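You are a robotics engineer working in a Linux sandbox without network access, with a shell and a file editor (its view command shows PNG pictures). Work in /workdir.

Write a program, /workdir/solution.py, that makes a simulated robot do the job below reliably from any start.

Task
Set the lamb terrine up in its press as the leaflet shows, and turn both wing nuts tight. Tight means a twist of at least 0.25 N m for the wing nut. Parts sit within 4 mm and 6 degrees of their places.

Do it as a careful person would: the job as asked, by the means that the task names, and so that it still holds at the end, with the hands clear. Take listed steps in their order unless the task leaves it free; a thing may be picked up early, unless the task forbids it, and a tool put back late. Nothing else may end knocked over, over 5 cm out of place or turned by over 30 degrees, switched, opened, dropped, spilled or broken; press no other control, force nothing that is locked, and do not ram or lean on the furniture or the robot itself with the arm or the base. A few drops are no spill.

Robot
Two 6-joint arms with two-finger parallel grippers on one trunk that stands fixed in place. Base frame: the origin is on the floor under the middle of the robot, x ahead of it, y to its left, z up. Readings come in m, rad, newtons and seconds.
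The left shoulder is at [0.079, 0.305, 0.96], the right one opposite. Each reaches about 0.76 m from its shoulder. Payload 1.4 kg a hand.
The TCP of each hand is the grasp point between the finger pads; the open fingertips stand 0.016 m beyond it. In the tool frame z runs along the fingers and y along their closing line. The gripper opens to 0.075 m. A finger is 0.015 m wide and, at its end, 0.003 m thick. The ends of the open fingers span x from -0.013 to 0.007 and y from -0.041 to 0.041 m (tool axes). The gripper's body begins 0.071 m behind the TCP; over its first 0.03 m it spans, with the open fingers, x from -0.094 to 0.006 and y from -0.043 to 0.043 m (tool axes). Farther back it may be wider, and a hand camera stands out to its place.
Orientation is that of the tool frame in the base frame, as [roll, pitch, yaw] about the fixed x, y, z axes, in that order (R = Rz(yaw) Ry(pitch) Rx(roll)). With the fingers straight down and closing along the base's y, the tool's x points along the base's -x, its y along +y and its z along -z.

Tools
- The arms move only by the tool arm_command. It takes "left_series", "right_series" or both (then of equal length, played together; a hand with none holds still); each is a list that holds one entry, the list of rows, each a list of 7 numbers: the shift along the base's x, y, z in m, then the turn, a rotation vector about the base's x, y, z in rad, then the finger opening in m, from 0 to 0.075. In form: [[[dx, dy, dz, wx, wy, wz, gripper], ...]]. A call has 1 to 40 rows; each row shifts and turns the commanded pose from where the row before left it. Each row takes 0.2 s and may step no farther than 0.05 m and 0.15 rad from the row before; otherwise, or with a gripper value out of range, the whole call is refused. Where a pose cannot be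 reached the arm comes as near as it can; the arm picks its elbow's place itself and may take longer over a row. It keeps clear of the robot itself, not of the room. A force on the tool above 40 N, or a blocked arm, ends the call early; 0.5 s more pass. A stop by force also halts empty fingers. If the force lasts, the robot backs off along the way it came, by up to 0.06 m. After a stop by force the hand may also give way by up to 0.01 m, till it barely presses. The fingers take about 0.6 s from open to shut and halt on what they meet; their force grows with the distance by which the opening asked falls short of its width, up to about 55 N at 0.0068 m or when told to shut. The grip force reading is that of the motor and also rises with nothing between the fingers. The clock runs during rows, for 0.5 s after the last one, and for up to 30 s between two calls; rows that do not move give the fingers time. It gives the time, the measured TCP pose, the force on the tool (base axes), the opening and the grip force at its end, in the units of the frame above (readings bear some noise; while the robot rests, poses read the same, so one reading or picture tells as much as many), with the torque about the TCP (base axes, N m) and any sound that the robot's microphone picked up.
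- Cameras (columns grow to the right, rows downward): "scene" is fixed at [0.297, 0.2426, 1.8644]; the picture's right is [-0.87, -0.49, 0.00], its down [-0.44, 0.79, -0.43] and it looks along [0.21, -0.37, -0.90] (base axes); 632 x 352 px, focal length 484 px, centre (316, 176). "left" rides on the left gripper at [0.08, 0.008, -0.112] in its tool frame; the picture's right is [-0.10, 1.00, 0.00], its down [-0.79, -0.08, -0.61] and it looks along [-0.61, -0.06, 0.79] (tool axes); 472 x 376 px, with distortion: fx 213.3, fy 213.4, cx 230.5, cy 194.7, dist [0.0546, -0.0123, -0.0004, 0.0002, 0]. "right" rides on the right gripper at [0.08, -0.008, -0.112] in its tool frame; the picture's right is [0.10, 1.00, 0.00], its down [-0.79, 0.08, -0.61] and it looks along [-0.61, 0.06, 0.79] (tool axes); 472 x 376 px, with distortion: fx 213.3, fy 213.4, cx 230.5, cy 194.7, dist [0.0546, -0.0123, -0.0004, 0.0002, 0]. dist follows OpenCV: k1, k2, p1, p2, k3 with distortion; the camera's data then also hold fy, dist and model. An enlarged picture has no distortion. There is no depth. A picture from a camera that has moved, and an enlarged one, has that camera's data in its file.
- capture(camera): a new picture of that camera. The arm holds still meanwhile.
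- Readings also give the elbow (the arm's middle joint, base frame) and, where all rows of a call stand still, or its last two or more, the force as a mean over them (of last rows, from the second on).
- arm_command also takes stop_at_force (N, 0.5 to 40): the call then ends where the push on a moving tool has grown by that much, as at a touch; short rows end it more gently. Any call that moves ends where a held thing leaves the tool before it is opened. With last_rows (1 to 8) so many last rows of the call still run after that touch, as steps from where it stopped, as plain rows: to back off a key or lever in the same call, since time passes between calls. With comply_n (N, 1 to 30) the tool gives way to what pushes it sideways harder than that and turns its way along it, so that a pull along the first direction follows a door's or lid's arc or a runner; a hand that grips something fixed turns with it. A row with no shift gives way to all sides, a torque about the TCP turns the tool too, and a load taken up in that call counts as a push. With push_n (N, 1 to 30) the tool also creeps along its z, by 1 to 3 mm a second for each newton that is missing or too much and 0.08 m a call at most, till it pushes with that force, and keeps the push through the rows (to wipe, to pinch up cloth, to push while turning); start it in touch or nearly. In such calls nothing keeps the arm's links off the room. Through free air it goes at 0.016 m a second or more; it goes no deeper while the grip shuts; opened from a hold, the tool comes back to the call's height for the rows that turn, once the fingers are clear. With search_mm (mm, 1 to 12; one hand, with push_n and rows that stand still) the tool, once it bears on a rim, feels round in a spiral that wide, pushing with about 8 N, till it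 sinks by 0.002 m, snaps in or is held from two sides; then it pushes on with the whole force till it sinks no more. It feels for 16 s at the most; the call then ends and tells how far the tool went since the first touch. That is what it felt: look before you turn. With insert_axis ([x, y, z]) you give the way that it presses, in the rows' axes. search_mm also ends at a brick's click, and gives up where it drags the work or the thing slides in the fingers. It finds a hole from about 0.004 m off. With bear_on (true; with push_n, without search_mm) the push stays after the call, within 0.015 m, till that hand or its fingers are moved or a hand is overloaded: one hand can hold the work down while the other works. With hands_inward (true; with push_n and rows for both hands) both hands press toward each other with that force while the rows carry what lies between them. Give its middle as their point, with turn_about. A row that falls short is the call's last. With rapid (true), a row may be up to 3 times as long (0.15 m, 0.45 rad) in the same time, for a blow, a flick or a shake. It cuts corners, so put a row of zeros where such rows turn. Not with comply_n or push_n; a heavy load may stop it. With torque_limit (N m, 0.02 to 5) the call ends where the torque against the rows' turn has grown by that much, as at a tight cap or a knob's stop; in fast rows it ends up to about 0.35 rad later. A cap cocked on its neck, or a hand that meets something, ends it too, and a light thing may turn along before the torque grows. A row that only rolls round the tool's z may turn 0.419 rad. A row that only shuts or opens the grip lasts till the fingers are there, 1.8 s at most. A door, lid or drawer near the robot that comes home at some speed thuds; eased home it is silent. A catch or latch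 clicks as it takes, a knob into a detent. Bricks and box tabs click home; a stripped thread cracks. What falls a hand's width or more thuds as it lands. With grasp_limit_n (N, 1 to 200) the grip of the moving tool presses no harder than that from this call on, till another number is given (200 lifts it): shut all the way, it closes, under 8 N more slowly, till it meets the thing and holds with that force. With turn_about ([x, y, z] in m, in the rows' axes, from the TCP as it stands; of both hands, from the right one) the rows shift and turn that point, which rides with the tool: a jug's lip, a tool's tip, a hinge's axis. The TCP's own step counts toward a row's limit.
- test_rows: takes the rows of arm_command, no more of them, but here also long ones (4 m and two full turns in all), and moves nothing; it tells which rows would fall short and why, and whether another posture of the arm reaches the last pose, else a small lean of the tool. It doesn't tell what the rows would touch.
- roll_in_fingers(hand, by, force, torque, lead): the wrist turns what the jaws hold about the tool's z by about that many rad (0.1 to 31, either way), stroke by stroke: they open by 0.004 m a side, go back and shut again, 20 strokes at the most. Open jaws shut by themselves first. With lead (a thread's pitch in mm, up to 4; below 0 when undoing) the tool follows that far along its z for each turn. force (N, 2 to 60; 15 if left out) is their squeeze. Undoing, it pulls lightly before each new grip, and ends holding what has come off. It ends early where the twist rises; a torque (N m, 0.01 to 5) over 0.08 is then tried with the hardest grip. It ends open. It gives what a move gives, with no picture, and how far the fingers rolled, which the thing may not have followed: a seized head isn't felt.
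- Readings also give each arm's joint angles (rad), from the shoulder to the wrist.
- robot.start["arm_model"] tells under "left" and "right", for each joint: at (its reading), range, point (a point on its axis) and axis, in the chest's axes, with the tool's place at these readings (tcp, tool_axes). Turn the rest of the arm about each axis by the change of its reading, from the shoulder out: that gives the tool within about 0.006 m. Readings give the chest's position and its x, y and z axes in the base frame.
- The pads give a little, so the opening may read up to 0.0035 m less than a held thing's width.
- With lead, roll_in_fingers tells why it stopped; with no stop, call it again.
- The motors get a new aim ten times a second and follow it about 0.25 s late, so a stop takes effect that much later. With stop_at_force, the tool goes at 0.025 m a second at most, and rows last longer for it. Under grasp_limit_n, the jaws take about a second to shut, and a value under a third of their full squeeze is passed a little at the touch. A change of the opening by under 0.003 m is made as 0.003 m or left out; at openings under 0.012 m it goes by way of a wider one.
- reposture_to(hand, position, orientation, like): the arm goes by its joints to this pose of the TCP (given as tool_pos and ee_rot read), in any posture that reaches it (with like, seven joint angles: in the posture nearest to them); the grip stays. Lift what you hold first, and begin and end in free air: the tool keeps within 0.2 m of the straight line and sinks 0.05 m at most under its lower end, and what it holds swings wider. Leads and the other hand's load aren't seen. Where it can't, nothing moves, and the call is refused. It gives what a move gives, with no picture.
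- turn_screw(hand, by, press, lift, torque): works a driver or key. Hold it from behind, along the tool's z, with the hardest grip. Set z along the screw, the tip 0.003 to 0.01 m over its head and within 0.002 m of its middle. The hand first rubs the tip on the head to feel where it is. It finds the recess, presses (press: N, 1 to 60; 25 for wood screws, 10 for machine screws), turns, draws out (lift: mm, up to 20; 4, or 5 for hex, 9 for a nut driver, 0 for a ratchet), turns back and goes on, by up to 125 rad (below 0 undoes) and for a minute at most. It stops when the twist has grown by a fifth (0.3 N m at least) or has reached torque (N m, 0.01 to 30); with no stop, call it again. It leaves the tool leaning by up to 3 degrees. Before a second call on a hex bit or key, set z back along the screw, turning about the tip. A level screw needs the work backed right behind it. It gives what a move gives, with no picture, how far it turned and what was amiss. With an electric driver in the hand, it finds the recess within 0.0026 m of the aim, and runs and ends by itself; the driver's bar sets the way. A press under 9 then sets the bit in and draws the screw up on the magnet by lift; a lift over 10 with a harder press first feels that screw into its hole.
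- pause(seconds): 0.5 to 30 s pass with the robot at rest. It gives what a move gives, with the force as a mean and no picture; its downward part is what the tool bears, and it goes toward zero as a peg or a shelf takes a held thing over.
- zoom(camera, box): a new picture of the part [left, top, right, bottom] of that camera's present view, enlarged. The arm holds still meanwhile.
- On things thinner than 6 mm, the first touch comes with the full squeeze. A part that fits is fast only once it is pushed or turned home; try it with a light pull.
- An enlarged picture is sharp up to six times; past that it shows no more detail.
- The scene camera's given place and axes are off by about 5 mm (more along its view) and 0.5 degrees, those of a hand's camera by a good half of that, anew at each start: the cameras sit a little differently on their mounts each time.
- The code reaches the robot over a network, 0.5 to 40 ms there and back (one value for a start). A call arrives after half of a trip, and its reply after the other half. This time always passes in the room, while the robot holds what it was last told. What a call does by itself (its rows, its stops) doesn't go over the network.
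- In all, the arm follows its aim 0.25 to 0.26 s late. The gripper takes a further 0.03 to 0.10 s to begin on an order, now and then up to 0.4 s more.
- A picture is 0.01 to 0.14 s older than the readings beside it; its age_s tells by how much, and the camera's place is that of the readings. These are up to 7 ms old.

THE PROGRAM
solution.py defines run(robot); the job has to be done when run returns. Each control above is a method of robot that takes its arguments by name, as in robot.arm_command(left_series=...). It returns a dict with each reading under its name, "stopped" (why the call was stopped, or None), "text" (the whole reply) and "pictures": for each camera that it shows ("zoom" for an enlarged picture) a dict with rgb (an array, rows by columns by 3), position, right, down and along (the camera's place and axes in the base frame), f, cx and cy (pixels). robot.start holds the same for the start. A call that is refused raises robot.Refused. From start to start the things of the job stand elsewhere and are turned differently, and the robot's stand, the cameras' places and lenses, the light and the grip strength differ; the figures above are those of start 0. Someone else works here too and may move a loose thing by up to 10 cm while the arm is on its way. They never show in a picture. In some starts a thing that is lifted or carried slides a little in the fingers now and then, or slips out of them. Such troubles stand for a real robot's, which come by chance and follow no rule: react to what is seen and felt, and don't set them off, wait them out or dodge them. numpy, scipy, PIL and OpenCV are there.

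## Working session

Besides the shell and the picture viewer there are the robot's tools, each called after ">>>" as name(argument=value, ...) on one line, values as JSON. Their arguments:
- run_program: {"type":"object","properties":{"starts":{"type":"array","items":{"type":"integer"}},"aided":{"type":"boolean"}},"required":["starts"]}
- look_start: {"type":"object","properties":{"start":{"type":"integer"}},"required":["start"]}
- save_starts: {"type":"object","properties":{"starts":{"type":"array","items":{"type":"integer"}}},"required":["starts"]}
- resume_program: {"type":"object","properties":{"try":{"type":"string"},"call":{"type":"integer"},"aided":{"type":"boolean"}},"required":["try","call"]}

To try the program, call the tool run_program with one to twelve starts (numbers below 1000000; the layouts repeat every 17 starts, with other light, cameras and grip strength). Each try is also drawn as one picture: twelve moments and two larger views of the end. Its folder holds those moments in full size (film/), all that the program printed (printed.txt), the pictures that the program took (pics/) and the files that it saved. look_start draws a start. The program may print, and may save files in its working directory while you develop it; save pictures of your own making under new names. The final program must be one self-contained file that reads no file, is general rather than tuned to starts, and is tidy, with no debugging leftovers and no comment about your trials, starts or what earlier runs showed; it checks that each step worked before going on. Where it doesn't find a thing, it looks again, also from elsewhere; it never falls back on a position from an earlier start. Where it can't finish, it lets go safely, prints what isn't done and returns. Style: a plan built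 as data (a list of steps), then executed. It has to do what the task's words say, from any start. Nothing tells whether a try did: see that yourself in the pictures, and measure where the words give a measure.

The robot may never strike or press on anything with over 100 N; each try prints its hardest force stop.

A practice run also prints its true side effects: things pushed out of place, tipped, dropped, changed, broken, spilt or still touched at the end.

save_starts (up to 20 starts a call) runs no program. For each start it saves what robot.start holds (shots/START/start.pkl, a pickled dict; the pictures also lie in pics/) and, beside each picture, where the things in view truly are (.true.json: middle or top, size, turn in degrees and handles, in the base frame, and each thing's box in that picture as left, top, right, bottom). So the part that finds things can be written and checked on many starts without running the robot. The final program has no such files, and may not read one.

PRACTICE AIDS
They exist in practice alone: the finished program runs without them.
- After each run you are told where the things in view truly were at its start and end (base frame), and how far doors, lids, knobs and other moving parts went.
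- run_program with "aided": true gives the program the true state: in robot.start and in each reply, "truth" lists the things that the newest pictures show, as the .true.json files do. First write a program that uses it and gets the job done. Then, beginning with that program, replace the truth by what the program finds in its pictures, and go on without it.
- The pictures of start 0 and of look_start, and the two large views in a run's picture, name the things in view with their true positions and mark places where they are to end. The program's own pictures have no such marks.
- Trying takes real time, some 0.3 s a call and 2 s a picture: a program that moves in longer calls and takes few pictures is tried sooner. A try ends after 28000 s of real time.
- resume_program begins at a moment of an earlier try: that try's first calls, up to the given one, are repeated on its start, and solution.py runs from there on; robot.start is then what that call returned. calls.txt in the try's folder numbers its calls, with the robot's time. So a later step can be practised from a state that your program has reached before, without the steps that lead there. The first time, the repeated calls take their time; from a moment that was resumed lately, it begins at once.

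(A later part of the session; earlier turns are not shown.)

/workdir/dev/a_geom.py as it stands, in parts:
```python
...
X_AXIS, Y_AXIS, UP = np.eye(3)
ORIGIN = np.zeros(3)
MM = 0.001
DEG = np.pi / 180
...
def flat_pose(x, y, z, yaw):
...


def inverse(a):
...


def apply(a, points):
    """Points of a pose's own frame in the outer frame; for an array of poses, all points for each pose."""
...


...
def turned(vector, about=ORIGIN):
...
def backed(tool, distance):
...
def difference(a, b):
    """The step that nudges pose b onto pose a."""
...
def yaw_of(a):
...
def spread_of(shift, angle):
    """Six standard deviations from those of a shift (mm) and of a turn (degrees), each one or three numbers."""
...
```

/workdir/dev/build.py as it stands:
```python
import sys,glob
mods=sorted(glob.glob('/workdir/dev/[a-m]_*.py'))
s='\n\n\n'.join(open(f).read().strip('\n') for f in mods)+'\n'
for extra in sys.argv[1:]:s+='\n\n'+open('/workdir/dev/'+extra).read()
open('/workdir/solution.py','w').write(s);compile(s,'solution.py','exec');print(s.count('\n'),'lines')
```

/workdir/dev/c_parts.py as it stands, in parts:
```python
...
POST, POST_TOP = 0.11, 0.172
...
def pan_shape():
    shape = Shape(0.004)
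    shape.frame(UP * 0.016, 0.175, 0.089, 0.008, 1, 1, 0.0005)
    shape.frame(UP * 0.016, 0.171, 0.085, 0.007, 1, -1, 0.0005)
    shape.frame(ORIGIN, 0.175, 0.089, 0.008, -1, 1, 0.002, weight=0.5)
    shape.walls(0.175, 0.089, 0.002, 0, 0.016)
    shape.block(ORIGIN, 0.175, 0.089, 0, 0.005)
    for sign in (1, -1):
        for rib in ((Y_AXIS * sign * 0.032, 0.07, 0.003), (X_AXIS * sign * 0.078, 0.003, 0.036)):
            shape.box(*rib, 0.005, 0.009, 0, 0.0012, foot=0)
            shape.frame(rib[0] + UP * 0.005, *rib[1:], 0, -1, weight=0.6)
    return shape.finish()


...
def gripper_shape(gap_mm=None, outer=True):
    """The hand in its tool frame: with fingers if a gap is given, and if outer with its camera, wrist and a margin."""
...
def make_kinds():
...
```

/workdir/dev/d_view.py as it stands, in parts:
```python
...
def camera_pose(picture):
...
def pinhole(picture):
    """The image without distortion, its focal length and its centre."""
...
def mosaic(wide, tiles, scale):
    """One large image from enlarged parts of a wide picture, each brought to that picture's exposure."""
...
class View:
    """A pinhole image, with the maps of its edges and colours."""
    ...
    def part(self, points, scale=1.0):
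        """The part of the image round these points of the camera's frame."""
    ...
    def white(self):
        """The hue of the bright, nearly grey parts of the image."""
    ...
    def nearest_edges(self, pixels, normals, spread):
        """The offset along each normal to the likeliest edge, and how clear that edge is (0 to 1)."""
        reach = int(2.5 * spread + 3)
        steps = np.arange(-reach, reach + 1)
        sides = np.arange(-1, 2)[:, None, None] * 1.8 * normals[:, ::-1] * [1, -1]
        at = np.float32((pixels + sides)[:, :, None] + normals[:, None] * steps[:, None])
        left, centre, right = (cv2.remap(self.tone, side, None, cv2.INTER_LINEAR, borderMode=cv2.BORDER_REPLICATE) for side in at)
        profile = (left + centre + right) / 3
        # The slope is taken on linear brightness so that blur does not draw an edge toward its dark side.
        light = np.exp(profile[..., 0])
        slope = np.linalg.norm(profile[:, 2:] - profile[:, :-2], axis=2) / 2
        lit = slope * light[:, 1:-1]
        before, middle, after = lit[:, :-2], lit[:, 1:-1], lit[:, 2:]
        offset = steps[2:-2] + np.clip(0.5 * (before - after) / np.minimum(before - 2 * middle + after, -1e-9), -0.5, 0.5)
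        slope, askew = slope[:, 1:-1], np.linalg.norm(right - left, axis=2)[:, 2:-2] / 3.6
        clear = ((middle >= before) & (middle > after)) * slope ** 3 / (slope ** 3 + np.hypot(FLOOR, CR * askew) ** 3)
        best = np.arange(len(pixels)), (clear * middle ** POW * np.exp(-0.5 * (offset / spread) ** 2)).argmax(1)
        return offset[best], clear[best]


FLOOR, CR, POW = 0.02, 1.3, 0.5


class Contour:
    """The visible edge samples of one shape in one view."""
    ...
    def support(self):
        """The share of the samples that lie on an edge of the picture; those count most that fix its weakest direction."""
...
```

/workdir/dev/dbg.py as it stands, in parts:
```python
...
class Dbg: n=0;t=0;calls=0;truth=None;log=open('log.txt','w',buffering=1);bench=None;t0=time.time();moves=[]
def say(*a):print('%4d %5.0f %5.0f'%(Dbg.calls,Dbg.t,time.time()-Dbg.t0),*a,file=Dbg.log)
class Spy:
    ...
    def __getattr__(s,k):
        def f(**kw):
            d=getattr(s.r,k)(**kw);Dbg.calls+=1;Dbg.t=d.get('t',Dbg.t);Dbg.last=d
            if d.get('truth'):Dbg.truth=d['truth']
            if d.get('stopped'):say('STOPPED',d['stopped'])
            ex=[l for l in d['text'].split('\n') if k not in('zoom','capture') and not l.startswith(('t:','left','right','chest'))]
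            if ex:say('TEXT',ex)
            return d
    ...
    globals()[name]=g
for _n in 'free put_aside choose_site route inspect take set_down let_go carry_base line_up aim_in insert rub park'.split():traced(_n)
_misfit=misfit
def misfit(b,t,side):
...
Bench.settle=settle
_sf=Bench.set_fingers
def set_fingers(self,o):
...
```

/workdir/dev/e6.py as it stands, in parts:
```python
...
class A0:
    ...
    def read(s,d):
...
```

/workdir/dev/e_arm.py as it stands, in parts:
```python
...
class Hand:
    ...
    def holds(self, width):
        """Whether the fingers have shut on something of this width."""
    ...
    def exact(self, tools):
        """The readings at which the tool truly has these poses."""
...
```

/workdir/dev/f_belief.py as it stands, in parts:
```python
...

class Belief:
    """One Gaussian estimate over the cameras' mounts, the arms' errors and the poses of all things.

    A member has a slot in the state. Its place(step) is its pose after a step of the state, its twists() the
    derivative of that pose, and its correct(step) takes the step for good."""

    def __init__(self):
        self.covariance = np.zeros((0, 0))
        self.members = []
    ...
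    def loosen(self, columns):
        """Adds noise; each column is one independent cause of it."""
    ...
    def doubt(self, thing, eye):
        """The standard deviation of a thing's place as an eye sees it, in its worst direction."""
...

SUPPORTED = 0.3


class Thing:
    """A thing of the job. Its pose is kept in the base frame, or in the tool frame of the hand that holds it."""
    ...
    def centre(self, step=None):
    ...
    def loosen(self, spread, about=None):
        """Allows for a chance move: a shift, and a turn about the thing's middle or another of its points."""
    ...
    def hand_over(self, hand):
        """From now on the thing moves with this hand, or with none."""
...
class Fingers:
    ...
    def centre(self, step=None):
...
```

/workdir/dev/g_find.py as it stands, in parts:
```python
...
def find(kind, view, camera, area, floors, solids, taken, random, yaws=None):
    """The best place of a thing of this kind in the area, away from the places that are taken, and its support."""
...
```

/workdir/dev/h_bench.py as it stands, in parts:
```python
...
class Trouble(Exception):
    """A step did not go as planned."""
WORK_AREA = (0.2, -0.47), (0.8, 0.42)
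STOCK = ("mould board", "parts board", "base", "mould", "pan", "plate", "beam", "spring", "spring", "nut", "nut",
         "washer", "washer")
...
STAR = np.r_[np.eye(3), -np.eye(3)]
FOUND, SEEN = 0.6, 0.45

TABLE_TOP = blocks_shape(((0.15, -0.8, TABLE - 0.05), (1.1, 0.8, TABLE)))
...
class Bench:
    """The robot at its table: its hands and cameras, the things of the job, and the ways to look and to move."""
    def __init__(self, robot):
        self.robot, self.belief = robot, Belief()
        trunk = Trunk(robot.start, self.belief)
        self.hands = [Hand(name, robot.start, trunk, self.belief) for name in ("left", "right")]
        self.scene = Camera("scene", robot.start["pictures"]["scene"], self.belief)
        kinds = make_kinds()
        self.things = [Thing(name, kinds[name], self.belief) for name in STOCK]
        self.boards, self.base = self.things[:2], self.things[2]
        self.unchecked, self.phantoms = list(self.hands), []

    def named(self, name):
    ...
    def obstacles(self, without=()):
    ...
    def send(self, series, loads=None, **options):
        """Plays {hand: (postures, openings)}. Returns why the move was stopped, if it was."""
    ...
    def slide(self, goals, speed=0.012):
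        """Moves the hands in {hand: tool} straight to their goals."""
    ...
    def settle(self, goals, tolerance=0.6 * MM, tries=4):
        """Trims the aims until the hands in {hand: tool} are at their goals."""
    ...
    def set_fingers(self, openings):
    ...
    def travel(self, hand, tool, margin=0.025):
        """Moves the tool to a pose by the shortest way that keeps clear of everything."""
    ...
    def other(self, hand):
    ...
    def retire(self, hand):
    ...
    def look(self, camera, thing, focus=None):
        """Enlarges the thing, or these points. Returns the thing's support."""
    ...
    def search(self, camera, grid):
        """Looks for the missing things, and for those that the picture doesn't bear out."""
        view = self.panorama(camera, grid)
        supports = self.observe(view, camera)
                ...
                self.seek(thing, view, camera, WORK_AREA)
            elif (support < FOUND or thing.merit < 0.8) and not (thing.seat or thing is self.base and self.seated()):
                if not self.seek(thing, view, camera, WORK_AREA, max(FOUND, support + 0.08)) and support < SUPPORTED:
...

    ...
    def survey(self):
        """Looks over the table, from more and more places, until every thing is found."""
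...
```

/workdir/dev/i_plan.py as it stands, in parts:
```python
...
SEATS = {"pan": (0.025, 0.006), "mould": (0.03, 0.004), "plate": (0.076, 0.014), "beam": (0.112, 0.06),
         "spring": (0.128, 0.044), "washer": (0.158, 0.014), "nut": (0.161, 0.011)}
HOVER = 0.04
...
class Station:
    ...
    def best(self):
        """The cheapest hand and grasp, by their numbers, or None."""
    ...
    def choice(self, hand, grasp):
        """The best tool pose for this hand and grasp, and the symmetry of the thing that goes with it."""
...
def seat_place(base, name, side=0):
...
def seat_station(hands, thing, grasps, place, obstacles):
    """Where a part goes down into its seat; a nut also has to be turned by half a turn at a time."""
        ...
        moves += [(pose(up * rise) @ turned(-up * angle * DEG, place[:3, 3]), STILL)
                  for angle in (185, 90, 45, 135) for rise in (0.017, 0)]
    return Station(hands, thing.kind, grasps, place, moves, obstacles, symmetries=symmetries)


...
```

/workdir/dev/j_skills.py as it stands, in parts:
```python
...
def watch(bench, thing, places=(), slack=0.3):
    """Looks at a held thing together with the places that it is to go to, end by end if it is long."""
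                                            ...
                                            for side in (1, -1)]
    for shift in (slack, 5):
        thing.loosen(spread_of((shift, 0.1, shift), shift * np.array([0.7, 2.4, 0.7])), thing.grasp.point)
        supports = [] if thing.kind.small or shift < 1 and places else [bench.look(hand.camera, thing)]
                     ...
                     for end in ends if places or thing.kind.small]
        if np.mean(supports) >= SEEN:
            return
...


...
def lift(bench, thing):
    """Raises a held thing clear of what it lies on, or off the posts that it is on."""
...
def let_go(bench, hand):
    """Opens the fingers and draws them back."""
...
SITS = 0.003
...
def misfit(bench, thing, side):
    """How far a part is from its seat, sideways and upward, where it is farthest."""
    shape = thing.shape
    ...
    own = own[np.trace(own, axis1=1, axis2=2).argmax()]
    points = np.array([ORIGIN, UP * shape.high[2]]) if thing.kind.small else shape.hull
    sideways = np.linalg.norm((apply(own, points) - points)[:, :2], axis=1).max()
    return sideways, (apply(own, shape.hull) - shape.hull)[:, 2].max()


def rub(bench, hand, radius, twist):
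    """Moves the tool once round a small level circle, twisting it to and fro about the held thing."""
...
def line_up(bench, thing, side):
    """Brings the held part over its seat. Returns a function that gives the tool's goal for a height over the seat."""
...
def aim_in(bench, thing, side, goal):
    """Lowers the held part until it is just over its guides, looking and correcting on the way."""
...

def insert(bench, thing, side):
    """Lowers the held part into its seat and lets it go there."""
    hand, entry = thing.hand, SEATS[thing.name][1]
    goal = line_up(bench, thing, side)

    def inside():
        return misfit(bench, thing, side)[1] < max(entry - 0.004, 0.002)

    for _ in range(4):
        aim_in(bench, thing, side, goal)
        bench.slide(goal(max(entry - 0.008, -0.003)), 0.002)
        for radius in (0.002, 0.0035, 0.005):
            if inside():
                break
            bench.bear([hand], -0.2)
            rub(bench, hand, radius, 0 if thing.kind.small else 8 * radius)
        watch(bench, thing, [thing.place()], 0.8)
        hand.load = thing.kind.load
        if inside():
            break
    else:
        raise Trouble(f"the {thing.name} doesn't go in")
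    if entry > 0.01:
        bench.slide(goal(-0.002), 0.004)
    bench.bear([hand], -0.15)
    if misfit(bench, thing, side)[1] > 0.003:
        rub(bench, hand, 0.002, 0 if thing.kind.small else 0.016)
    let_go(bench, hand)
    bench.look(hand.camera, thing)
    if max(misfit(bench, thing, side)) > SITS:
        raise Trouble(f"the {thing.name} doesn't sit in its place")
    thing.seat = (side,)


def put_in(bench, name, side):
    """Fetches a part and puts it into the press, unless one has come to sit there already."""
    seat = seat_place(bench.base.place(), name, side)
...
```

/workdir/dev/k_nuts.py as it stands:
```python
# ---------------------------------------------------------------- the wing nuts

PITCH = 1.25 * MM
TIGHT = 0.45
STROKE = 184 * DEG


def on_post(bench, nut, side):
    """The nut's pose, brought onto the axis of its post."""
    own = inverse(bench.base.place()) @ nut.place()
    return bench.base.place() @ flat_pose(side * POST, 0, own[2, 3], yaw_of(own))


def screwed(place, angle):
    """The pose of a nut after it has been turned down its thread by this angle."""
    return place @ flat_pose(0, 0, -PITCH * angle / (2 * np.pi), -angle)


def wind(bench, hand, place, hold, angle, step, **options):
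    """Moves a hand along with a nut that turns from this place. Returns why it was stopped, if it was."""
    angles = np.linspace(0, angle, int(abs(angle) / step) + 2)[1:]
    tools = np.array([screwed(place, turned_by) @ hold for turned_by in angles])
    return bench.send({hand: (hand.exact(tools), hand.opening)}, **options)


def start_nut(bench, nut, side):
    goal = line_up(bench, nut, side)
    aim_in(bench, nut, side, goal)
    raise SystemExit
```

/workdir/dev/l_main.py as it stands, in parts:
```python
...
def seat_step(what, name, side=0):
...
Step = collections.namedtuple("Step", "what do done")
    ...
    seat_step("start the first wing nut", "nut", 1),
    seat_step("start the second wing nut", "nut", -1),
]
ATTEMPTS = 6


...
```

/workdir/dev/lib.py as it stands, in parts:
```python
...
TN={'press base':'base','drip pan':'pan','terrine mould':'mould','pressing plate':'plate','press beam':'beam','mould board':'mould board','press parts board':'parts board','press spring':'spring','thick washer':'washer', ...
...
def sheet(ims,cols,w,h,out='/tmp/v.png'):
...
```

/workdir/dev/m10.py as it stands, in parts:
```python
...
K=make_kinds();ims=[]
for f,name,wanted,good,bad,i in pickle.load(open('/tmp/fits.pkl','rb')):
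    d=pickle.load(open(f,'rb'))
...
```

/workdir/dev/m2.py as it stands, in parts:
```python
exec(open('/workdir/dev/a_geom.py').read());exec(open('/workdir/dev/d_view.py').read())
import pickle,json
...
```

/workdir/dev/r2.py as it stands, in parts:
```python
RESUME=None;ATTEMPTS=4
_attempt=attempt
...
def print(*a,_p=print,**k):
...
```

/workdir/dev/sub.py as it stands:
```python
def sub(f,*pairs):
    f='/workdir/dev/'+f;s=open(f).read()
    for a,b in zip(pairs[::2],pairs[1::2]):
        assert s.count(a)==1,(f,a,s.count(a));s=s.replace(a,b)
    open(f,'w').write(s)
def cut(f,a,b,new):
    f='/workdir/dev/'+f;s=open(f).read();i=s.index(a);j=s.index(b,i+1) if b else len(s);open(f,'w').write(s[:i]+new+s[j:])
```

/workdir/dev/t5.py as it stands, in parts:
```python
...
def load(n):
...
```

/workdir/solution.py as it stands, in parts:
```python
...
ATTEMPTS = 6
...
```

View /tmp/v.png

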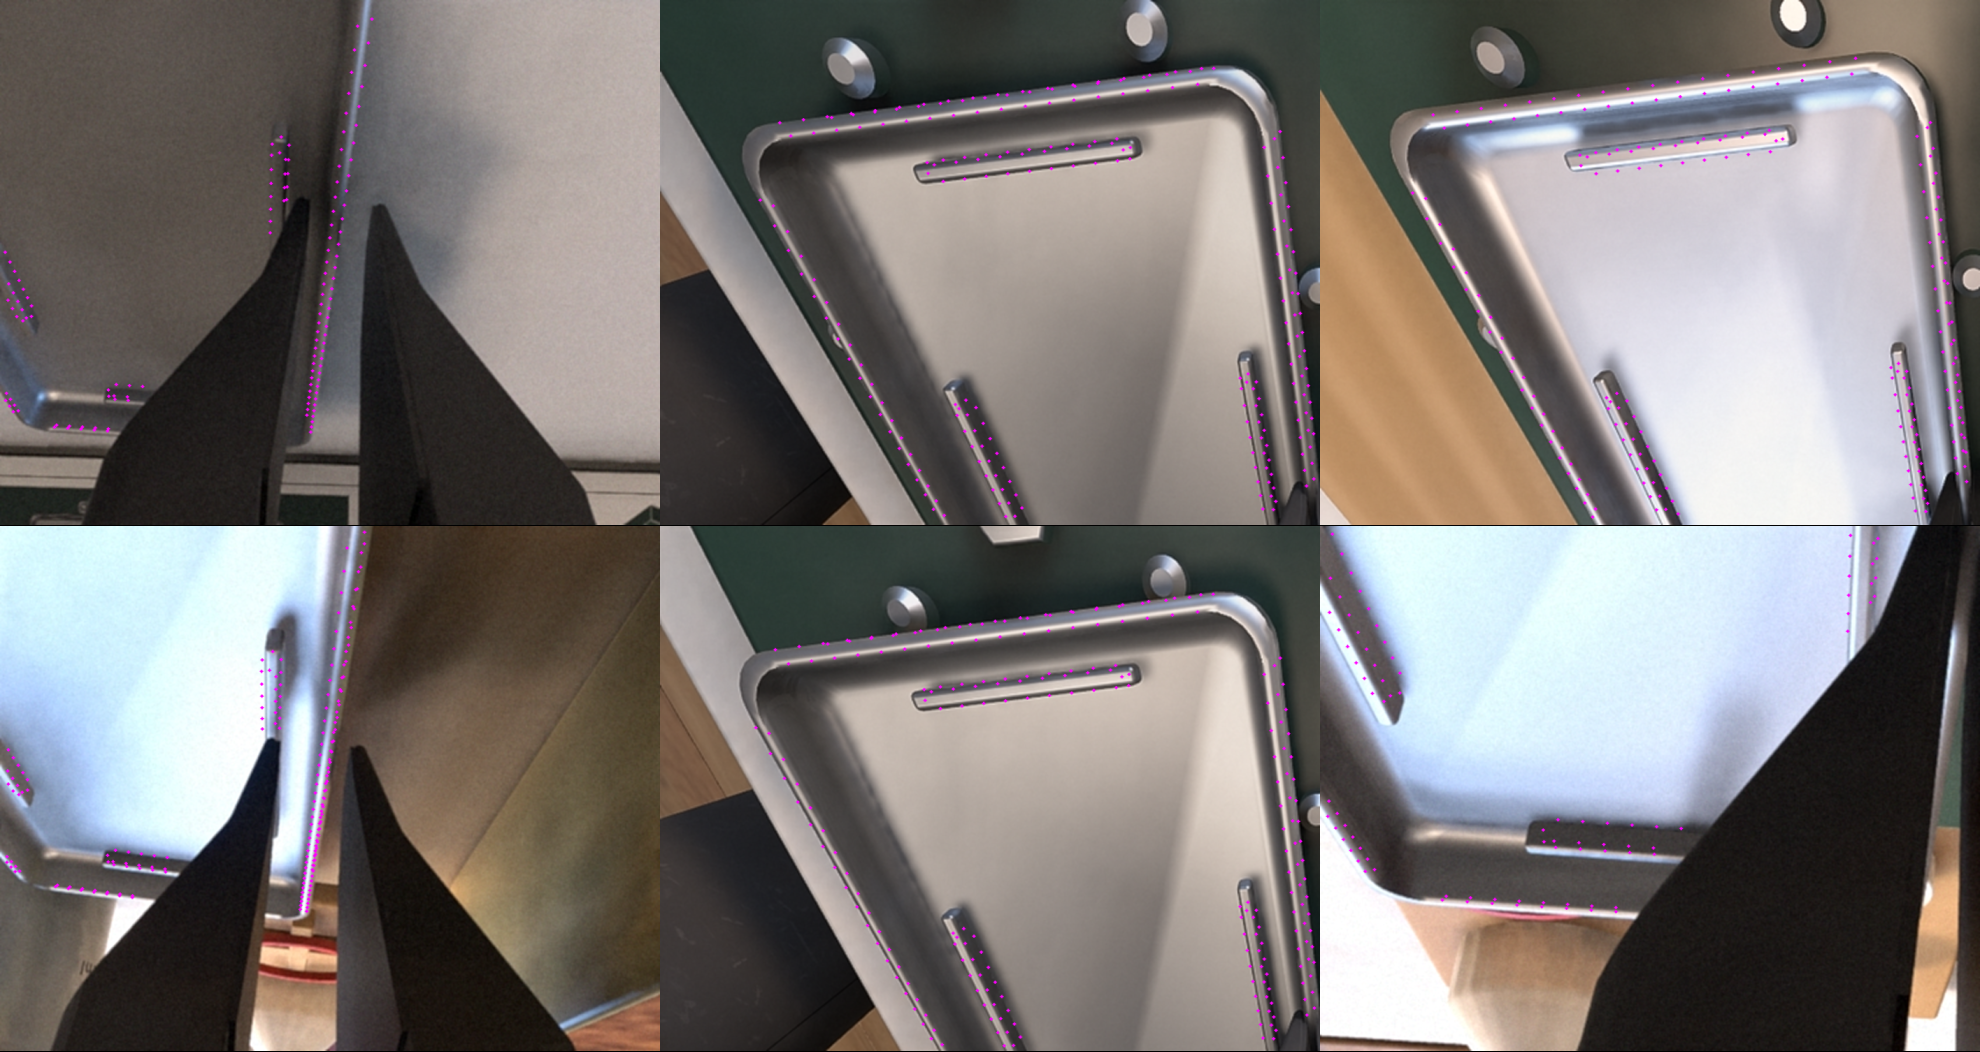

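```bash
cd /workdir/dev; cat > /tmp/e.py <<'EOF'
import sys;sys.path.insert(0,'/workdir/dev')
from sub import *
sub('d_view.py','np.hypot(FLOOR, CR * askew)','np.hypot(0.02, 1.3 * askew)','middle ** POW','np.sqrt(middle)','''FLOOR, CR, POW = 0.02, 1.3, 0.5


''','')
sub('c_parts.py','0.032, 0.07, 0.003), (X_AXIS * sign * 0.078, 0.003, 0.036)','0.032, 0.075, 0.003), (X_AXIS * sign * 0.078, 0.003, 0.038)')
EOF
python /tmp/e.py
cat > t1.py <<'EOF'
exec(open('/workdir/dev/lib.py').read())
K=make_kinds();rng=np.random.default_rng(0);ims=[]
for f in sorted(glob.glob('/workdir/runs/0*/survey.pkl'))[int(sys.argv[1]):int(sys.argv[2])]:
    D=pickle.load(open(f,'rb'));t0=time.time();cast=View(*pinhole(D['wide'])).white();v=View(*mosaic(D['wide'],[p for b,p in D['tiles']],4),cast);C=camera_pose(D['wide'])
    solids=[];got={};line_=''
    for n in STOCK+('spring','nut','washer'):
        extra=len(solids)>=13
        taken=got.get(n,[]) if n!='parts board' else got['mould board']
        p,s=find(K[n],v,C,WORK_AREA,solids[:3],solids,taken,rng,np.arange(-4,5)*.05 if 'board' in n else None)
        if p is None:line_+=f' {n[:3]} NONE';continue
        got.setdefault(n,[]).append(p);solids.append((K[n].shape,p));c=apply(p,K[n].shape.middle)
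        tr=[t for t in D['start']['truth']+D['truth'] if TN.get(t['name'])==n or 'board' in n and 'board' in TN.get(t['name'],'')]
        e=min([np.linalg.norm(t['centre']-c) for t in tr]+[1])
        line_+=' %s%s%2.0f'%('|'*(len(solids)==14),n[:3] if e<.022 else n[:3].upper()+'!',s*100)
    print(f[-13:-11],'%.0fs'%(time.time()-t0),line_,flush=True)
EOF
export OMP_NUM_THREADS=1 OPENBLAS_NUM_THREADS=1; (python t1.py 0 9 > /tmp/a1 2>&1 & python t1.py 9 17 > /tmp/a2 2>&1; wait); cat /tmp/a1 /tmp/a2
```

```text
17 32s  MOU!89 par88 bas57 mou91 pan77 pla84 bea81 spr84 spr81 nut79 nut77 was92 was91 spr NONE |NUT!30 was NONE
18 32s  MOU!98 par92 bas63 mou87 pan77 pla90 bea76 spr88 spr83 nut78 nut78 was94 was92 spr NONE |NUT!35 WAS!52
19 36s  mou87 par78 bas60 mou94 pan77 pla91 bea79 spr83 spr75 nut76 nut71 was93 was93 spr NONE |NUT!28 WAS!52
20 35s  mou89 par90 bas56 mou94 pan77 pla88 bea77 spr90 spr79 nut83 nut80 was96 was96 spr NONE |NUT! 4 WAS!55
21 34s  mou86 par73 bas64 mou89 pan78 pla87 bea77 spr83 spr79 nut83 nut80 was95 was95 spr NONE |NUT!31 WAS!48
22 36s  mou83 par90 bas61 mou90 pan72 pla87 bea77 spr86 spr86 nut86 nut81 was93 was91 spr NONE |NUT!33 WAS!44
23 34s  MOU!82 par83 bas55 mou84 pan64 pla91 bea78 spr87 spr84 nut82 nut74 was94 was93 spr NONE |NUT!22 WAS!40
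24 34s  mou97 par95 bas63 mou93 pan79 pla85 bea76 spr82 spr79 nut79 nut75 was94 was94 spr NONE |NUT!36 WAS!52
25 40s  MOU!66 par86 bas77 mou88 pan74 pla88 bea85 spr73 spr73 nut80 nut74 was83 was81 |spr66 NUT!44 WAS!50
26 32s  MOU!80 par96 bas67 mou90 pan79 pla90 bea75 spr84 spr75 nut80 nut79 was95 was94 spr NONE |NUT!27 WAS!48
27 32s  MOU!98 par94 bas64 mou90 pan81 pla90 bea76 spr82 spr69 nut86 nut79 was95 was95 spr NONE |NUT!35 WAS!50
28 38s  mou81 par85 bas66 mou94 pan80 pla80 bea75 spr80 spr72 nut83 nut78 was96 was95 spr NONE |NUT!30 WAS!49
```

```bash
cd /workdir/dev; cat > m11.py <<'EOF'
exec(open('/workdir/dev/lib.py').read())
K=make_kinds();ims=[];rng=np.random.default_rng(0)
def show(v,c,k):
    tol=0.8+0.4*MM*np.median(c.scale);o,cl=v.nearest_edges(c.pixels,c.normals,tol);e=cl*np.exp(-.5*(o/tol)**2)
    im=cv2.resize(v.rgb[...,::-1],None,fx=k,fy=k,interpolation=cv2.INTER_CUBIC)
    for u,x in zip((c.pixels+.5)*k-.5,e):cv2.circle(im,(int(u[0]*16),int(u[1]*16)),30,(0,int(255*x),int(255*(1-x))),-1,cv2.LINE_AA,4)
    cv2.putText(im,'%.2f'%c.support(),(8,50),0,1.6,(0,255,255),3);return im
for r in(17,23):
    D=pickle.load(open('/workdir/runs/008_start%d/survey.pkl'%r,'rb'));cast=View(*pinhole(D['wide'])).white();v=View(*mosaic(D['wide'],[p for b,p in D['tiles']],4),cast);C=camera_pose(D['wide'])
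    p,s=find(K['base'],v,C,WORK_AREA,[],[],[],rng);w=v.part(apply(inverse(C)@p,K['base'].shape.hull));ims.append(show(w,Contour(w,K['base'].shape,inverse(C)@p,[]),2))
for f,name,wanted,good,bad,i in pickle.load(open('/tmp/fits.pkl','rb')):
    d=pickle.load(open(f,'rb'))
    if name=='base' and wanted and d['f']>250 and len(ims)<6:
        v=View(cv2.imdecode(d['png'],1),d['f'],d['centre'],d['cast'])
        cov=[(K[t[0]].shape,t[1],-0.0003) for k,t in enumerate(d['things']) if k!=i]+[(gripper_shape(round(d['gap']*1e3),False),d['tool'],0.001)]
        ims.append(show(v,Contour(v,K[name].shape,good,cov),2))
sheet(ims[:6],3,660,560)
EOF
python m11.py
```

```text
(no output)
```

View /tmp/v.png

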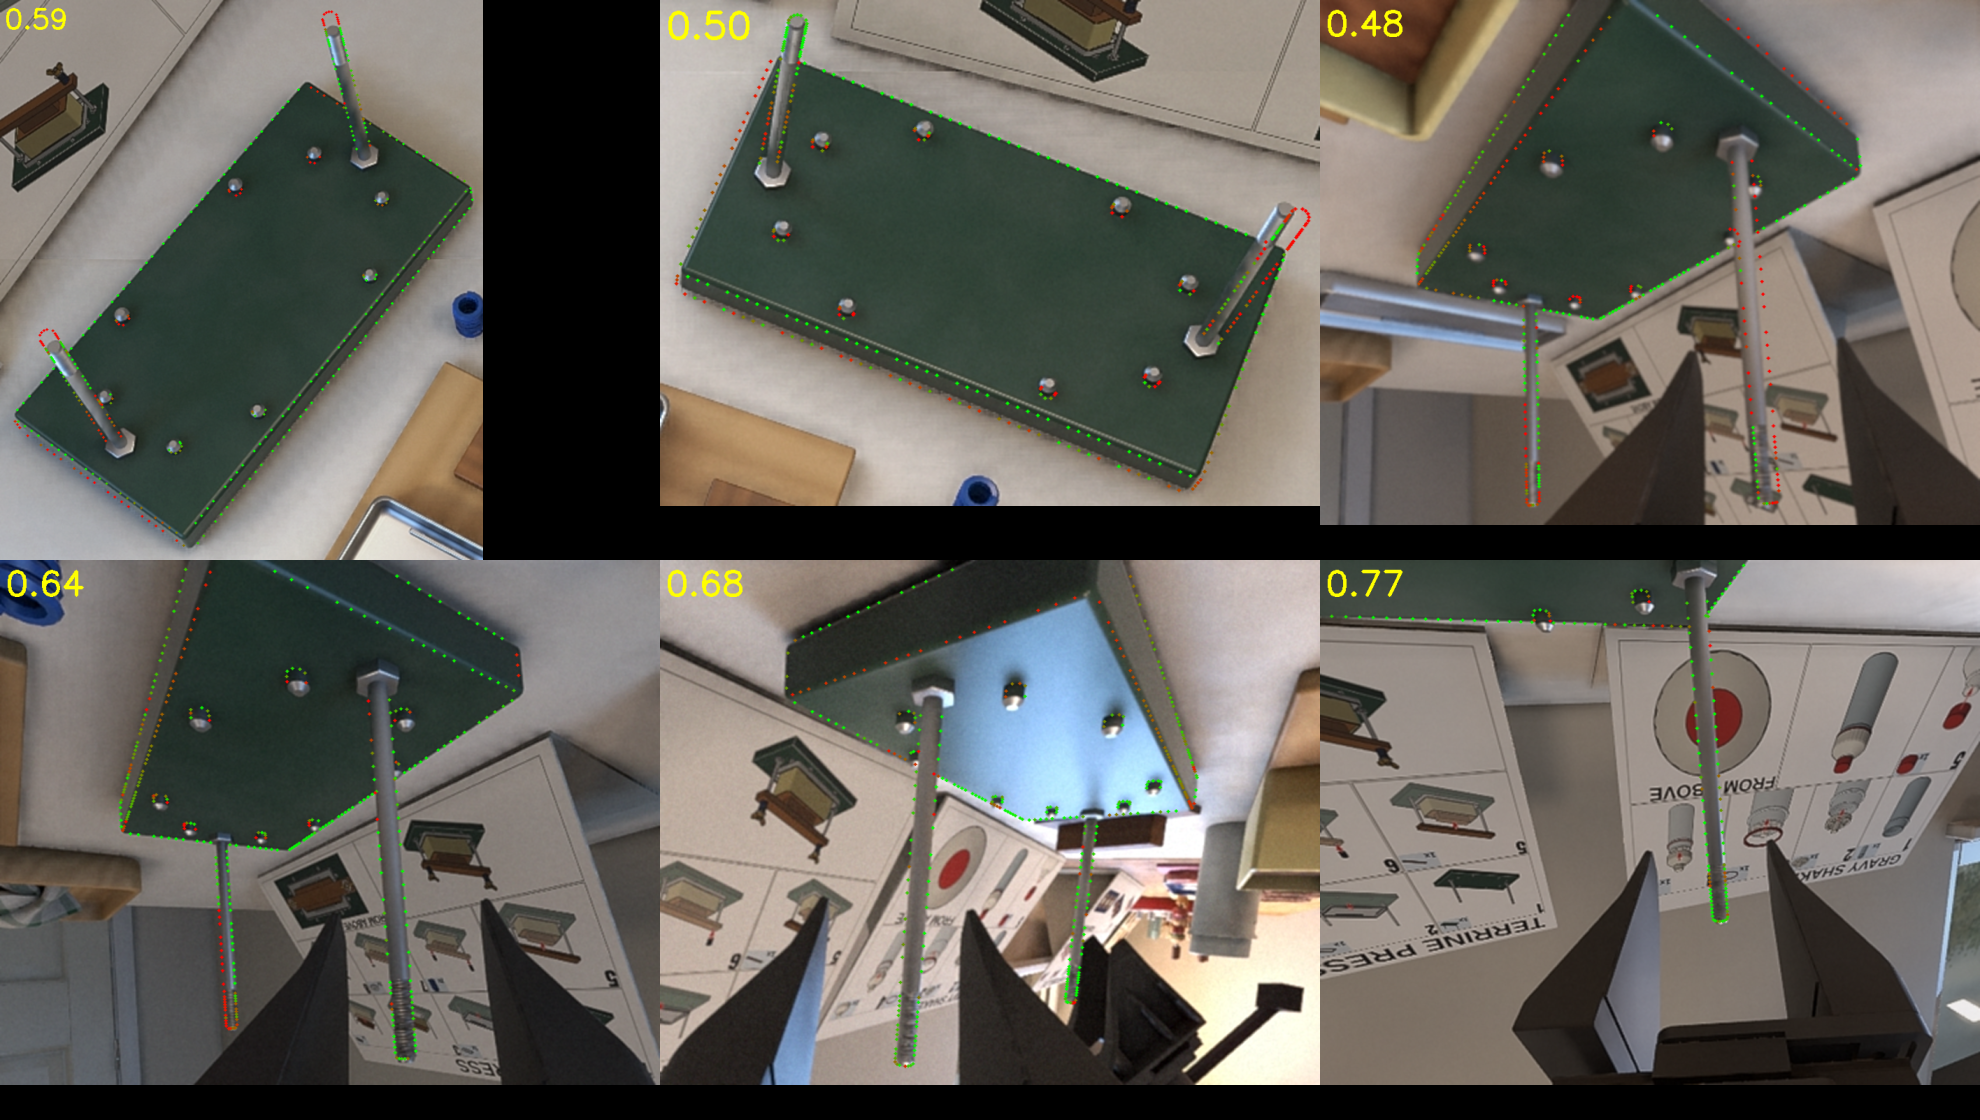

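```bash
cd /workdir/dev; cat > /tmp/e.py <<'EOF'
import sys;sys.path.insert(0,'/workdir/dev')
from sub import *
sub('f_belief.py','''SUPPORTED = 0.3


''','','''class Belief:''','''# The support at which a view counts at all, shows a thing that is expected, finds one, and leaves no doubt.
SUPPORTED, SEEN, FOUND, SURE = 0.27, 0.38, 0.5, 0.7


class Belief:''')
sub('h_bench.py','FOUND, SEEN = 0.6, 0.45\n','','thing.merit < 0.8','thing.merit < SURE')
sub('i_plan.py','for angle in (185, 90, 45, 135) for rise in (0.017, 0)]','for angle in (181, -6, 90, 45, 135) for rise in (0.012, -0.008)]')
sub('j_skills.py','thing.merit < 0.8','thing.merit < SURE','''    for shift in (slack, 5):
''','''    for shift, wanted in ((slack, FOUND), (5, SEEN)):
''','if np.mean(supports) >= SEEN:','if np.mean(supports) >= wanted:',
'''    """How far a part is from its seat, sideways and upward, where it is farthest."""''','''    """How far a part is from its seat: sideways, with a degree counted as 0.7 mm, and upward where it is highest."""''',
'''    points = np.array([ORIGIN, UP * shape.high[2]]) if thing.kind.small else shape.hull
    sideways = np.linalg.norm((apply(own, points) - points)[:, :2], axis=1).max()
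''','''    sideways = np.linalg.norm(apply(own, [ORIGIN, UP * shape.high[2]])[:, :2], axis=1).max()
    sideways = max(sideways, 0 if thing.kind.small else abs(yaw_of(own)) / DEG * 0.7 * MM)
''')
cut('j_skills.py','def insert(','def put_in(','''def insert(bench, thing, side):
    """Lowers the held part into its seat and lets it go there."""
    hand, entry = thing.hand, SEATS[thing.name][1]
    goal = line_up(bench, thing, side)

    def inside():
        watch(bench, thing, [thing.place()], 0.8)
        return misfit(bench, thing, side)[1] < max(entry - 0.004, 0.0024)

    def goes_in():
        aim_in(bench, thing, side, goal)
        bench.slide(goal(max(entry - 0.01, -0.004)), 0.002)
        for radius in (0.0025, 0.005):
            if inside():
                return True
            bench.bear([hand], -0.2)
            rub(bench, hand, radius, 0 if thing.kind.small else 7 * radius)
        hand.load = thing.kind.load
        return inside()

    if not any(goes_in() for _ in range(4)):
        raise Trouble(f"the {thing.name} doesn't go in")
    if entry > 0.01:
        bench.slide(goal(-0.002), 0.004)
    bench.bear([hand], -0.15)
    for _ in range(3):
        if misfit(bench, thing, side)[1] > SITS:
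            rub(bench, hand, 0.002, 0 if thing.kind.small else 0.016)
    let_go(bench, hand)
    bench.look(hand.camera, thing)
    if max(misfit(bench, thing, side)) > SITS:
        raise Trouble(f"the {thing.name} doesn't sit in its place")
    thing.seat = (side,)


''')
open('/workdir/dev/k_nuts.py','w').write('''# ---------------------------------------------------------------- the wing nuts

PITCH = 1.25 * MM
TWIST = 0.35
CLEAR_OF_WINGS = 0.066


def on_post(bench, nut, side):
    """The nut's pose, brought onto the axis of its post."""
    own = inverse(bench.base.place()) @ nut.place()
    return bench.base.place() @ flat_pose(side * POST, 0, own[2, 3], yaw_of(own))


def height_of(bench, nut):
    """How far the nut stands over the height at which it meets its washer."""
    return (inverse(bench.base.place()) @ nut.place())[2, 3] - SEATS["nut"][0]


def screwed(place, angle):
    """The pose of a nut after it has been turned down its thread by this angle."""
    return place @ flat_pose(0, 0, -PITCH * angle / (2 * np.pi), -angle)


def wind(bench, hand, place, hold, angle, step, **options):
    """Moves a hand along with a nut that turns from this place. Returns why it was stopped, if it was."""
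    angles = np.linspace(0, angle, int(abs(angle) / step) + 2)[1:]
    tools = np.array([screwed(place, turned_by) @ hold for turned_by in angles])
    return bench.send({hand: (hand.exact(tools), hand.opening)}, **options)


def start_nut(bench, nut, side):
    """Sets the held nut on its post and turns it until a light pull shows that the thread has it."""
    hand = nut.hand
    for _ in range(4):
        goal = line_up(bench, nut, side)
        aim_in(bench, nut, side, goal)
        bench.slide(goal(SEATS["nut"][1] - 0.004), 0.002)
        bench.bear([hand], -0.3)
        watch(bench, nut, [nut.place()], 0.5)
        wind(bench, hand, on_post(bench, nut, side), inverse(nut.pose), np.pi, 0.08, torque_limit=TWIST)
        watch(bench, nut, [nut.place()], 0.5)
        height = height_of(bench, nut)
        bench.bear([hand], 0.25)
        hand.load = 0.0
        if height_of(bench, nut) < height + 0.003:
            bench.bear([hand], 0.0)
            let_go(bench, hand)
            if bench.look(hand.camera, nut) < SEEN or misfit(bench, nut, side)[0] > SITS:
                raise Trouble("the nut didn't stay on its post")
            nut.seat = (side,)
            return
        lift(bench, nut)
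    raise Trouble("the thread doesn't take the nut")


def turn_nut(bench, nut, strokes, lowest=-1.0):
    """Turns a nut by so many half turns, or until it is down to a height. Returns whether it has come tight."""
    side, = nut.seat
    grasps = [grasp for grasp in nut.kind.grasps if grasp.width > 0.04]
    station = seat_station(bench.hands, nut, grasps, seat_place(bench.base.place(), "nut", side), bench.obstacles([nut]))
    if not station.best():
        raise Trouble("no hand can turn the nut")
    hand, hold, first = bench.hands[station.best()[0]], grasps[station.best()[1]].tool, station.choice(*station.best())[1]

    def stroke_start():
        """The nut's pose, as the symmetric one that lies within the wrist's sweep, and the angle left in that sweep."""
        place = on_post(bench, nut, side)
        left = (yaw_of(inverse(bench.base.place() @ first) @ place) - 6 * DEG) % np.pi + 6 * DEG
        return place @ turned(UP * (left - np.pi - yaw_of(inverse(bench.base.place() @ first) @ place))), left

    def follow_nut():
        nut.loosen(spread_of((0.3, 0.3, 0.5), (1, 1, 5)))
        if bench.look(hand.camera, nut, nut.centre() + 0.035 * STAR) < SEEN:
            raise Trouble("the nut doesn't show on its post")
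        return stroke_start()

    bench.retire(bench.other(hand))
    bench.set_fingers({hand: CLEAR_OF_WINGS})
    bench.travel(hand, backed(stroke_start()[0] @ hold, HOVER))
    bench.look(hand.camera, bench.base)
    bench.slide({hand: follow_nut()[0] @ hold})
    tight = False
    for _ in range(strokes):
        here = hand.place() @ inverse(hold)
        place = stroke_start()[0]
        back = (yaw_of(inverse(here) @ place) + 0.3) % (2 * np.pi) - 0.3
        wind(bench, hand, screwed(place, back), hold, -back, 0.14)
        place, angle = follow_nut()
        if height_of(bench, nut) < lowest:
            break
        bench.settle({hand: place @ hold}, 1.2 * MM, 2)
        bench.set_fingers({hand: 0})
        if not hand.holds(0.043):
            raise Trouble("the fingers missed the nut's wings")
        nut.hand_over(hand)
        tight = wind(bench, hand, place, hold, angle, 0.12 if height_of(bench, nut) > 0.002 else 0.04, torque_limit=TWIST)
        nut.hand_over(None)
        bench.bear([hand], 0.0)
        bench.set_fingers({hand: CLEAR_OF_WINGS})
        if tight:
            break
    bench.slide({hand: backed(hand.place(), HOVER)})
    return bool(tight)


def run_down(bench):
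    for nut in bench.named("nut"):
        turn_nut(bench, nut, 26, 0.0005)


def tighten(bench):
    """Turns the nuts by turns, so that the beam stays level, until neither goes on."""
    for _ in range(15):
        if all([turn_nut(bench, nut, 3) for nut in bench.named("nut")]):
            bench.tight = True
            return
''')
sub('l_main.py','''    seat_step("start the second wing nut", "nut", -1),
''','''    seat_step("start the second wing nut", "nut", -1),
    Step("run the wing nuts down", run_down, lambda bench: all(height_of(bench, nut) < 0.002 for nut in bench.named("nut"))),
    Step("turn both wing nuts tight", tighten, lambda bench: bench.tight),
''')
sub('h_bench.py','self.unchecked, self.phantoms = list(self.hands), []','self.unchecked, self.phantoms, self.tight = list(self.hands), [], False')
sub('dbg.py',"line_up aim_in insert rub park'","line_up aim_in insert rub park start_nut turn_nut'","_sf=Bench.set_fingers","""_wind=wind
def wind(b,hand,place,hold,angle,step,**k):
    y0=hand.place();r=_wind(b,hand,place,hold,angle,step,**k);e=difference(hand.place(),screwed(place,angle)@hold)
    say('  wind %.0f'%(angle/DEG),'off %.1f %.1f %.1f yaw %.1f'%(*e[:3]*1e3,e[5]/DEG),'M',hand.moment,'F',np.round(Dbg.last[hand.name+'_wrist_force']),'lag7 %.3f'%(hand.aim-hand.angles)[5],'gap %.1f'%(hand.gap*1e3),'h %.1f'%(height_of(b,min(b.named('nut'),key=lambda n:np.linalg.norm(n.centre()-place[:3,3])))*1e3));return r
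_bear=Bench.bear
def bear(self,hands,load):
    z=[h.place()[2,3] for h in hands];_bear(self,hands,load);say('  bear',load,'dz',np.array([h.place()[2,3] for h in hands])*1e3-np.array(z)*1e3)
Bench.bear=bear
_sf=Bench.set_fingers""")
EOF
python /tmp/e.py; python build.py dbg.py r2.py; cat t4.py t5.py /tmp/run4.sh
```

```text
2608 lines
# offline planner test: things are teleported
exec(open('/workdir/dev/lib.py').read())
class R:pass
def lean(T):return np.degrees(np.arccos(-T[2,2]))
def draw_top(b,extra=()):
    im=np.full((420,400,3),255,np.uint8)
    for sh,p in b.surroundings()+b.solids()+list(extra):
        for c,_ in sh.solids:
            q=apply(p,c);uv=np.c_[200-q[:,1]*450,400-(q[:,0]-.1)*550];cv2.polylines(im,[cv2.convexHull(uv.astype(np.int32))],True,(0,0,255) if any(p is e[1] for e in extra) else (90,90,90),1)
    return im
ims=[]
if os.environ.get('VERB'):
    def tr(n,fmt):
        f=globals()[n]
        def g(*a,**k):
            r=f(*a,**k);print('   ',n,fmt(a,r),flush=True);return r
        globals()[n]=g
    tr('plan_carry',lambda a,r:(a[1][:2,3],[t.name for t in a[2]] if len(a)>2 else '',r and round(r[0][1][2,3]-TABLE,3)))
    tr('within_reach',lambda a,r:r)
    tr('plan_parking',lambda a,r:([t.name for t in a[2]],len(a[4]) if len(a)>4 else 0,r is not None))
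for n in map(int,sys.argv[1].split(',')):
    D=pickle.load(open(f'/workdir/lay/{n}.pkl','rb'));r=R();r.start=D['start'];b=Bench(r);t0=time.time()
    for t,(nm,p) in zip(b.things,D['things']):t.pose=p
    for h in b.hands:h.set_reading(h.rest)
    out=f'{n}:'
    def leg(t,goal):
        global out
        h,g,T,sym,st=route(b,t,goal);out+=' %s%.0f'%(h.name[0].upper(),lean(T));t.pose=spot=st.place
        if st is goal:out+='>%.0f'%lean(goal.choice(b.hands.index(h),t.kind.grasps.index(g))[0]);return True
        out+='>'+('lie' if spot[2,2]<.5 else 'beam' if spot[2,3]>.8 else 'up')
    try:
        site,moves=choose_site(b);out+=' site %.3f %.3f %.0f (%.0fs)'%(*site[:2,3],yaw_of(site)/DEG-90,time.time()-t0);ims.append(draw_top(b,[(b.base.shape,site)]+[(t.shape,p) for t,p in moves]));cv2.putText(ims[-1],str(n),(5,65),0,.9,(0,0,0),2)
        for t,p in moves:
            out+=' | park '+t.name
            for _ in range(3):
                if leg(t,station_at(b,t,p,b.obstacles([t]),True)):break
        c=plan_carry(b,site);out+=' | carry %.0f '%((c[0][1][2,3]-TABLE)*1e3)+str([round(lean(c[0][0]@h)) for h in c[1].values()]);b.base.pose=c[0][-1]
        for t,side in turns(b):
            out+=' | '+t.name
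            for _ in range(4):
                if not t.seat:t.seat=leg(t,seat_station(b.hands,t,t.kind.grasps,seat_place(b.base.pose,t.name,side),b.obstacles([t])))
    except (Trouble,TypeError) as e:out+=' !!!! '+str(e)
    print(out,'%.0fs'%(time.time()-t0),flush=True)
pickle.dump(ims,open('/tmp/top%s.pkl'%sys.argv[1].split(',')[0],'wb'))
src=open('/workdir/dev/t4.py').read();exec(src[:src.index('ims=[]')])
def load(n):
    D=pickle.load(open(f'/workdir/lay/{n}.pkl','rb'));r=R();r.start=D['start'];b=Bench(r)
    for t,(nm,p) in zip(b.things,D['things']):t.pose=p
    for h in b.hands:h.set_reading(h.rest)
    return b
cd /workdir/dev; export OMP_NUM_THREADS=1 OPENBLAS_NUM_THREADS=1
timeout 560 python t4.py $1 > /tmp/a.txt 2>&1 &  timeout 560 python t4.py $2 > /tmp/b.txt 2>&1; wait; cat /tmp/a.txt /tmp/b.txt
```

```bash
cd /workdir/dev; cat > /tmp/e.py <<'EOF'
import sys;sys.path.insert(0,'/workdir/dev')
from sub import *
sub('k_nuts.py','''        hand.load = 0.0
        if height_of''','''        if height_of''','''        lift(bench, nut)
''','''        hand.load = nut.kind.load
        lift(bench, nut)
''')
cut('k_nuts.py','    hand, hold, first =','def run_down','''    hand, hold = bench.hands[station.best()[0]], grasps[station.best()[1]].tool
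    sweep = station.choice(*station.best())[1] @ turned(UP * -np.pi / 2)

    def swept(place):
        """How far a pose of the nut is turned back from the middle of the wrist's sweep."""
        return yaw_of(inverse(bench.base.place() @ sweep) @ place)

    def nut_near(angle):
        """Of the nut's two like poses, the one that is nearer to this angle of the sweep."""
        place = on_post(bench, nut, side)
        return place @ turned(UP * np.pi * round((angle - swept(place)) / np.pi))

    def look():
        nut.loosen(spread_of((0.3, 0.3, 0.5), (1, 1, 5)))
        if bench.look(hand.camera, nut, nut.centre() + 0.035 * STAR) < SEEN:
            raise Trouble("the nut doesn't show on its post")
        return nut_near(swept(hand.place() @ inverse(hold)))

    bench.retire(bench.other(hand))
    bench.set_fingers({hand: CLEAR_OF_WINGS})
    bench.travel(hand, backed(nut_near(0.12) @ hold, HOVER))
    bench.look(hand.camera, bench.base)
    bench.slide({hand: look() @ hold})
    tight = False
    for _ in range(strokes):
        back = swept(nut_near(0.12)) - swept(hand.place() @ inverse(hold))
        wind(bench, hand, screwed(nut_near(0.12), back), hold, -back, 0.14)
        place = look()
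        if height_of(bench, nut) < lowest:
            break
        bench.settle({hand: place @ hold}, 1.2 * MM, 2)
        bench.set_fingers({hand: 0})
        if not hand.holds(0.043):
            raise Trouble("the fingers missed the nut's wings")
        nut.hand_over(hand)
        tight = wind(bench, hand, place, hold, swept(place) + np.pi / 2, 0.12 if height_of(bench, nut) > 0.002 else 0.04,
                     torque_limit=TWIST)
        nut.hand_over(None)
        bench.bear([hand], 0.0)
        bench.set_fingers({hand: CLEAR_OF_WINGS})
        if tight:
            break
    bench.slide({hand: backed(hand.place(), HOVER)})
    return bool(tight)


''')
sub('dbg.py',"            d=getattr(s.r,k)(**kw);","            if time.time()-Dbg.t0>WALL:raise SystemExit('wall')\n            d=getattr(s.r,k)(**kw);")
sub('r2.py','RESUME=None;ATTEMPTS=4','RESUME=None;ATTEMPTS=3;WALL=2400')
EOF
python /tmp/e.py; python build.py dbg.py r2.py; python -m pyflakes ../solution.py 2>/dev/null | head
```

```text
2612 lines
```

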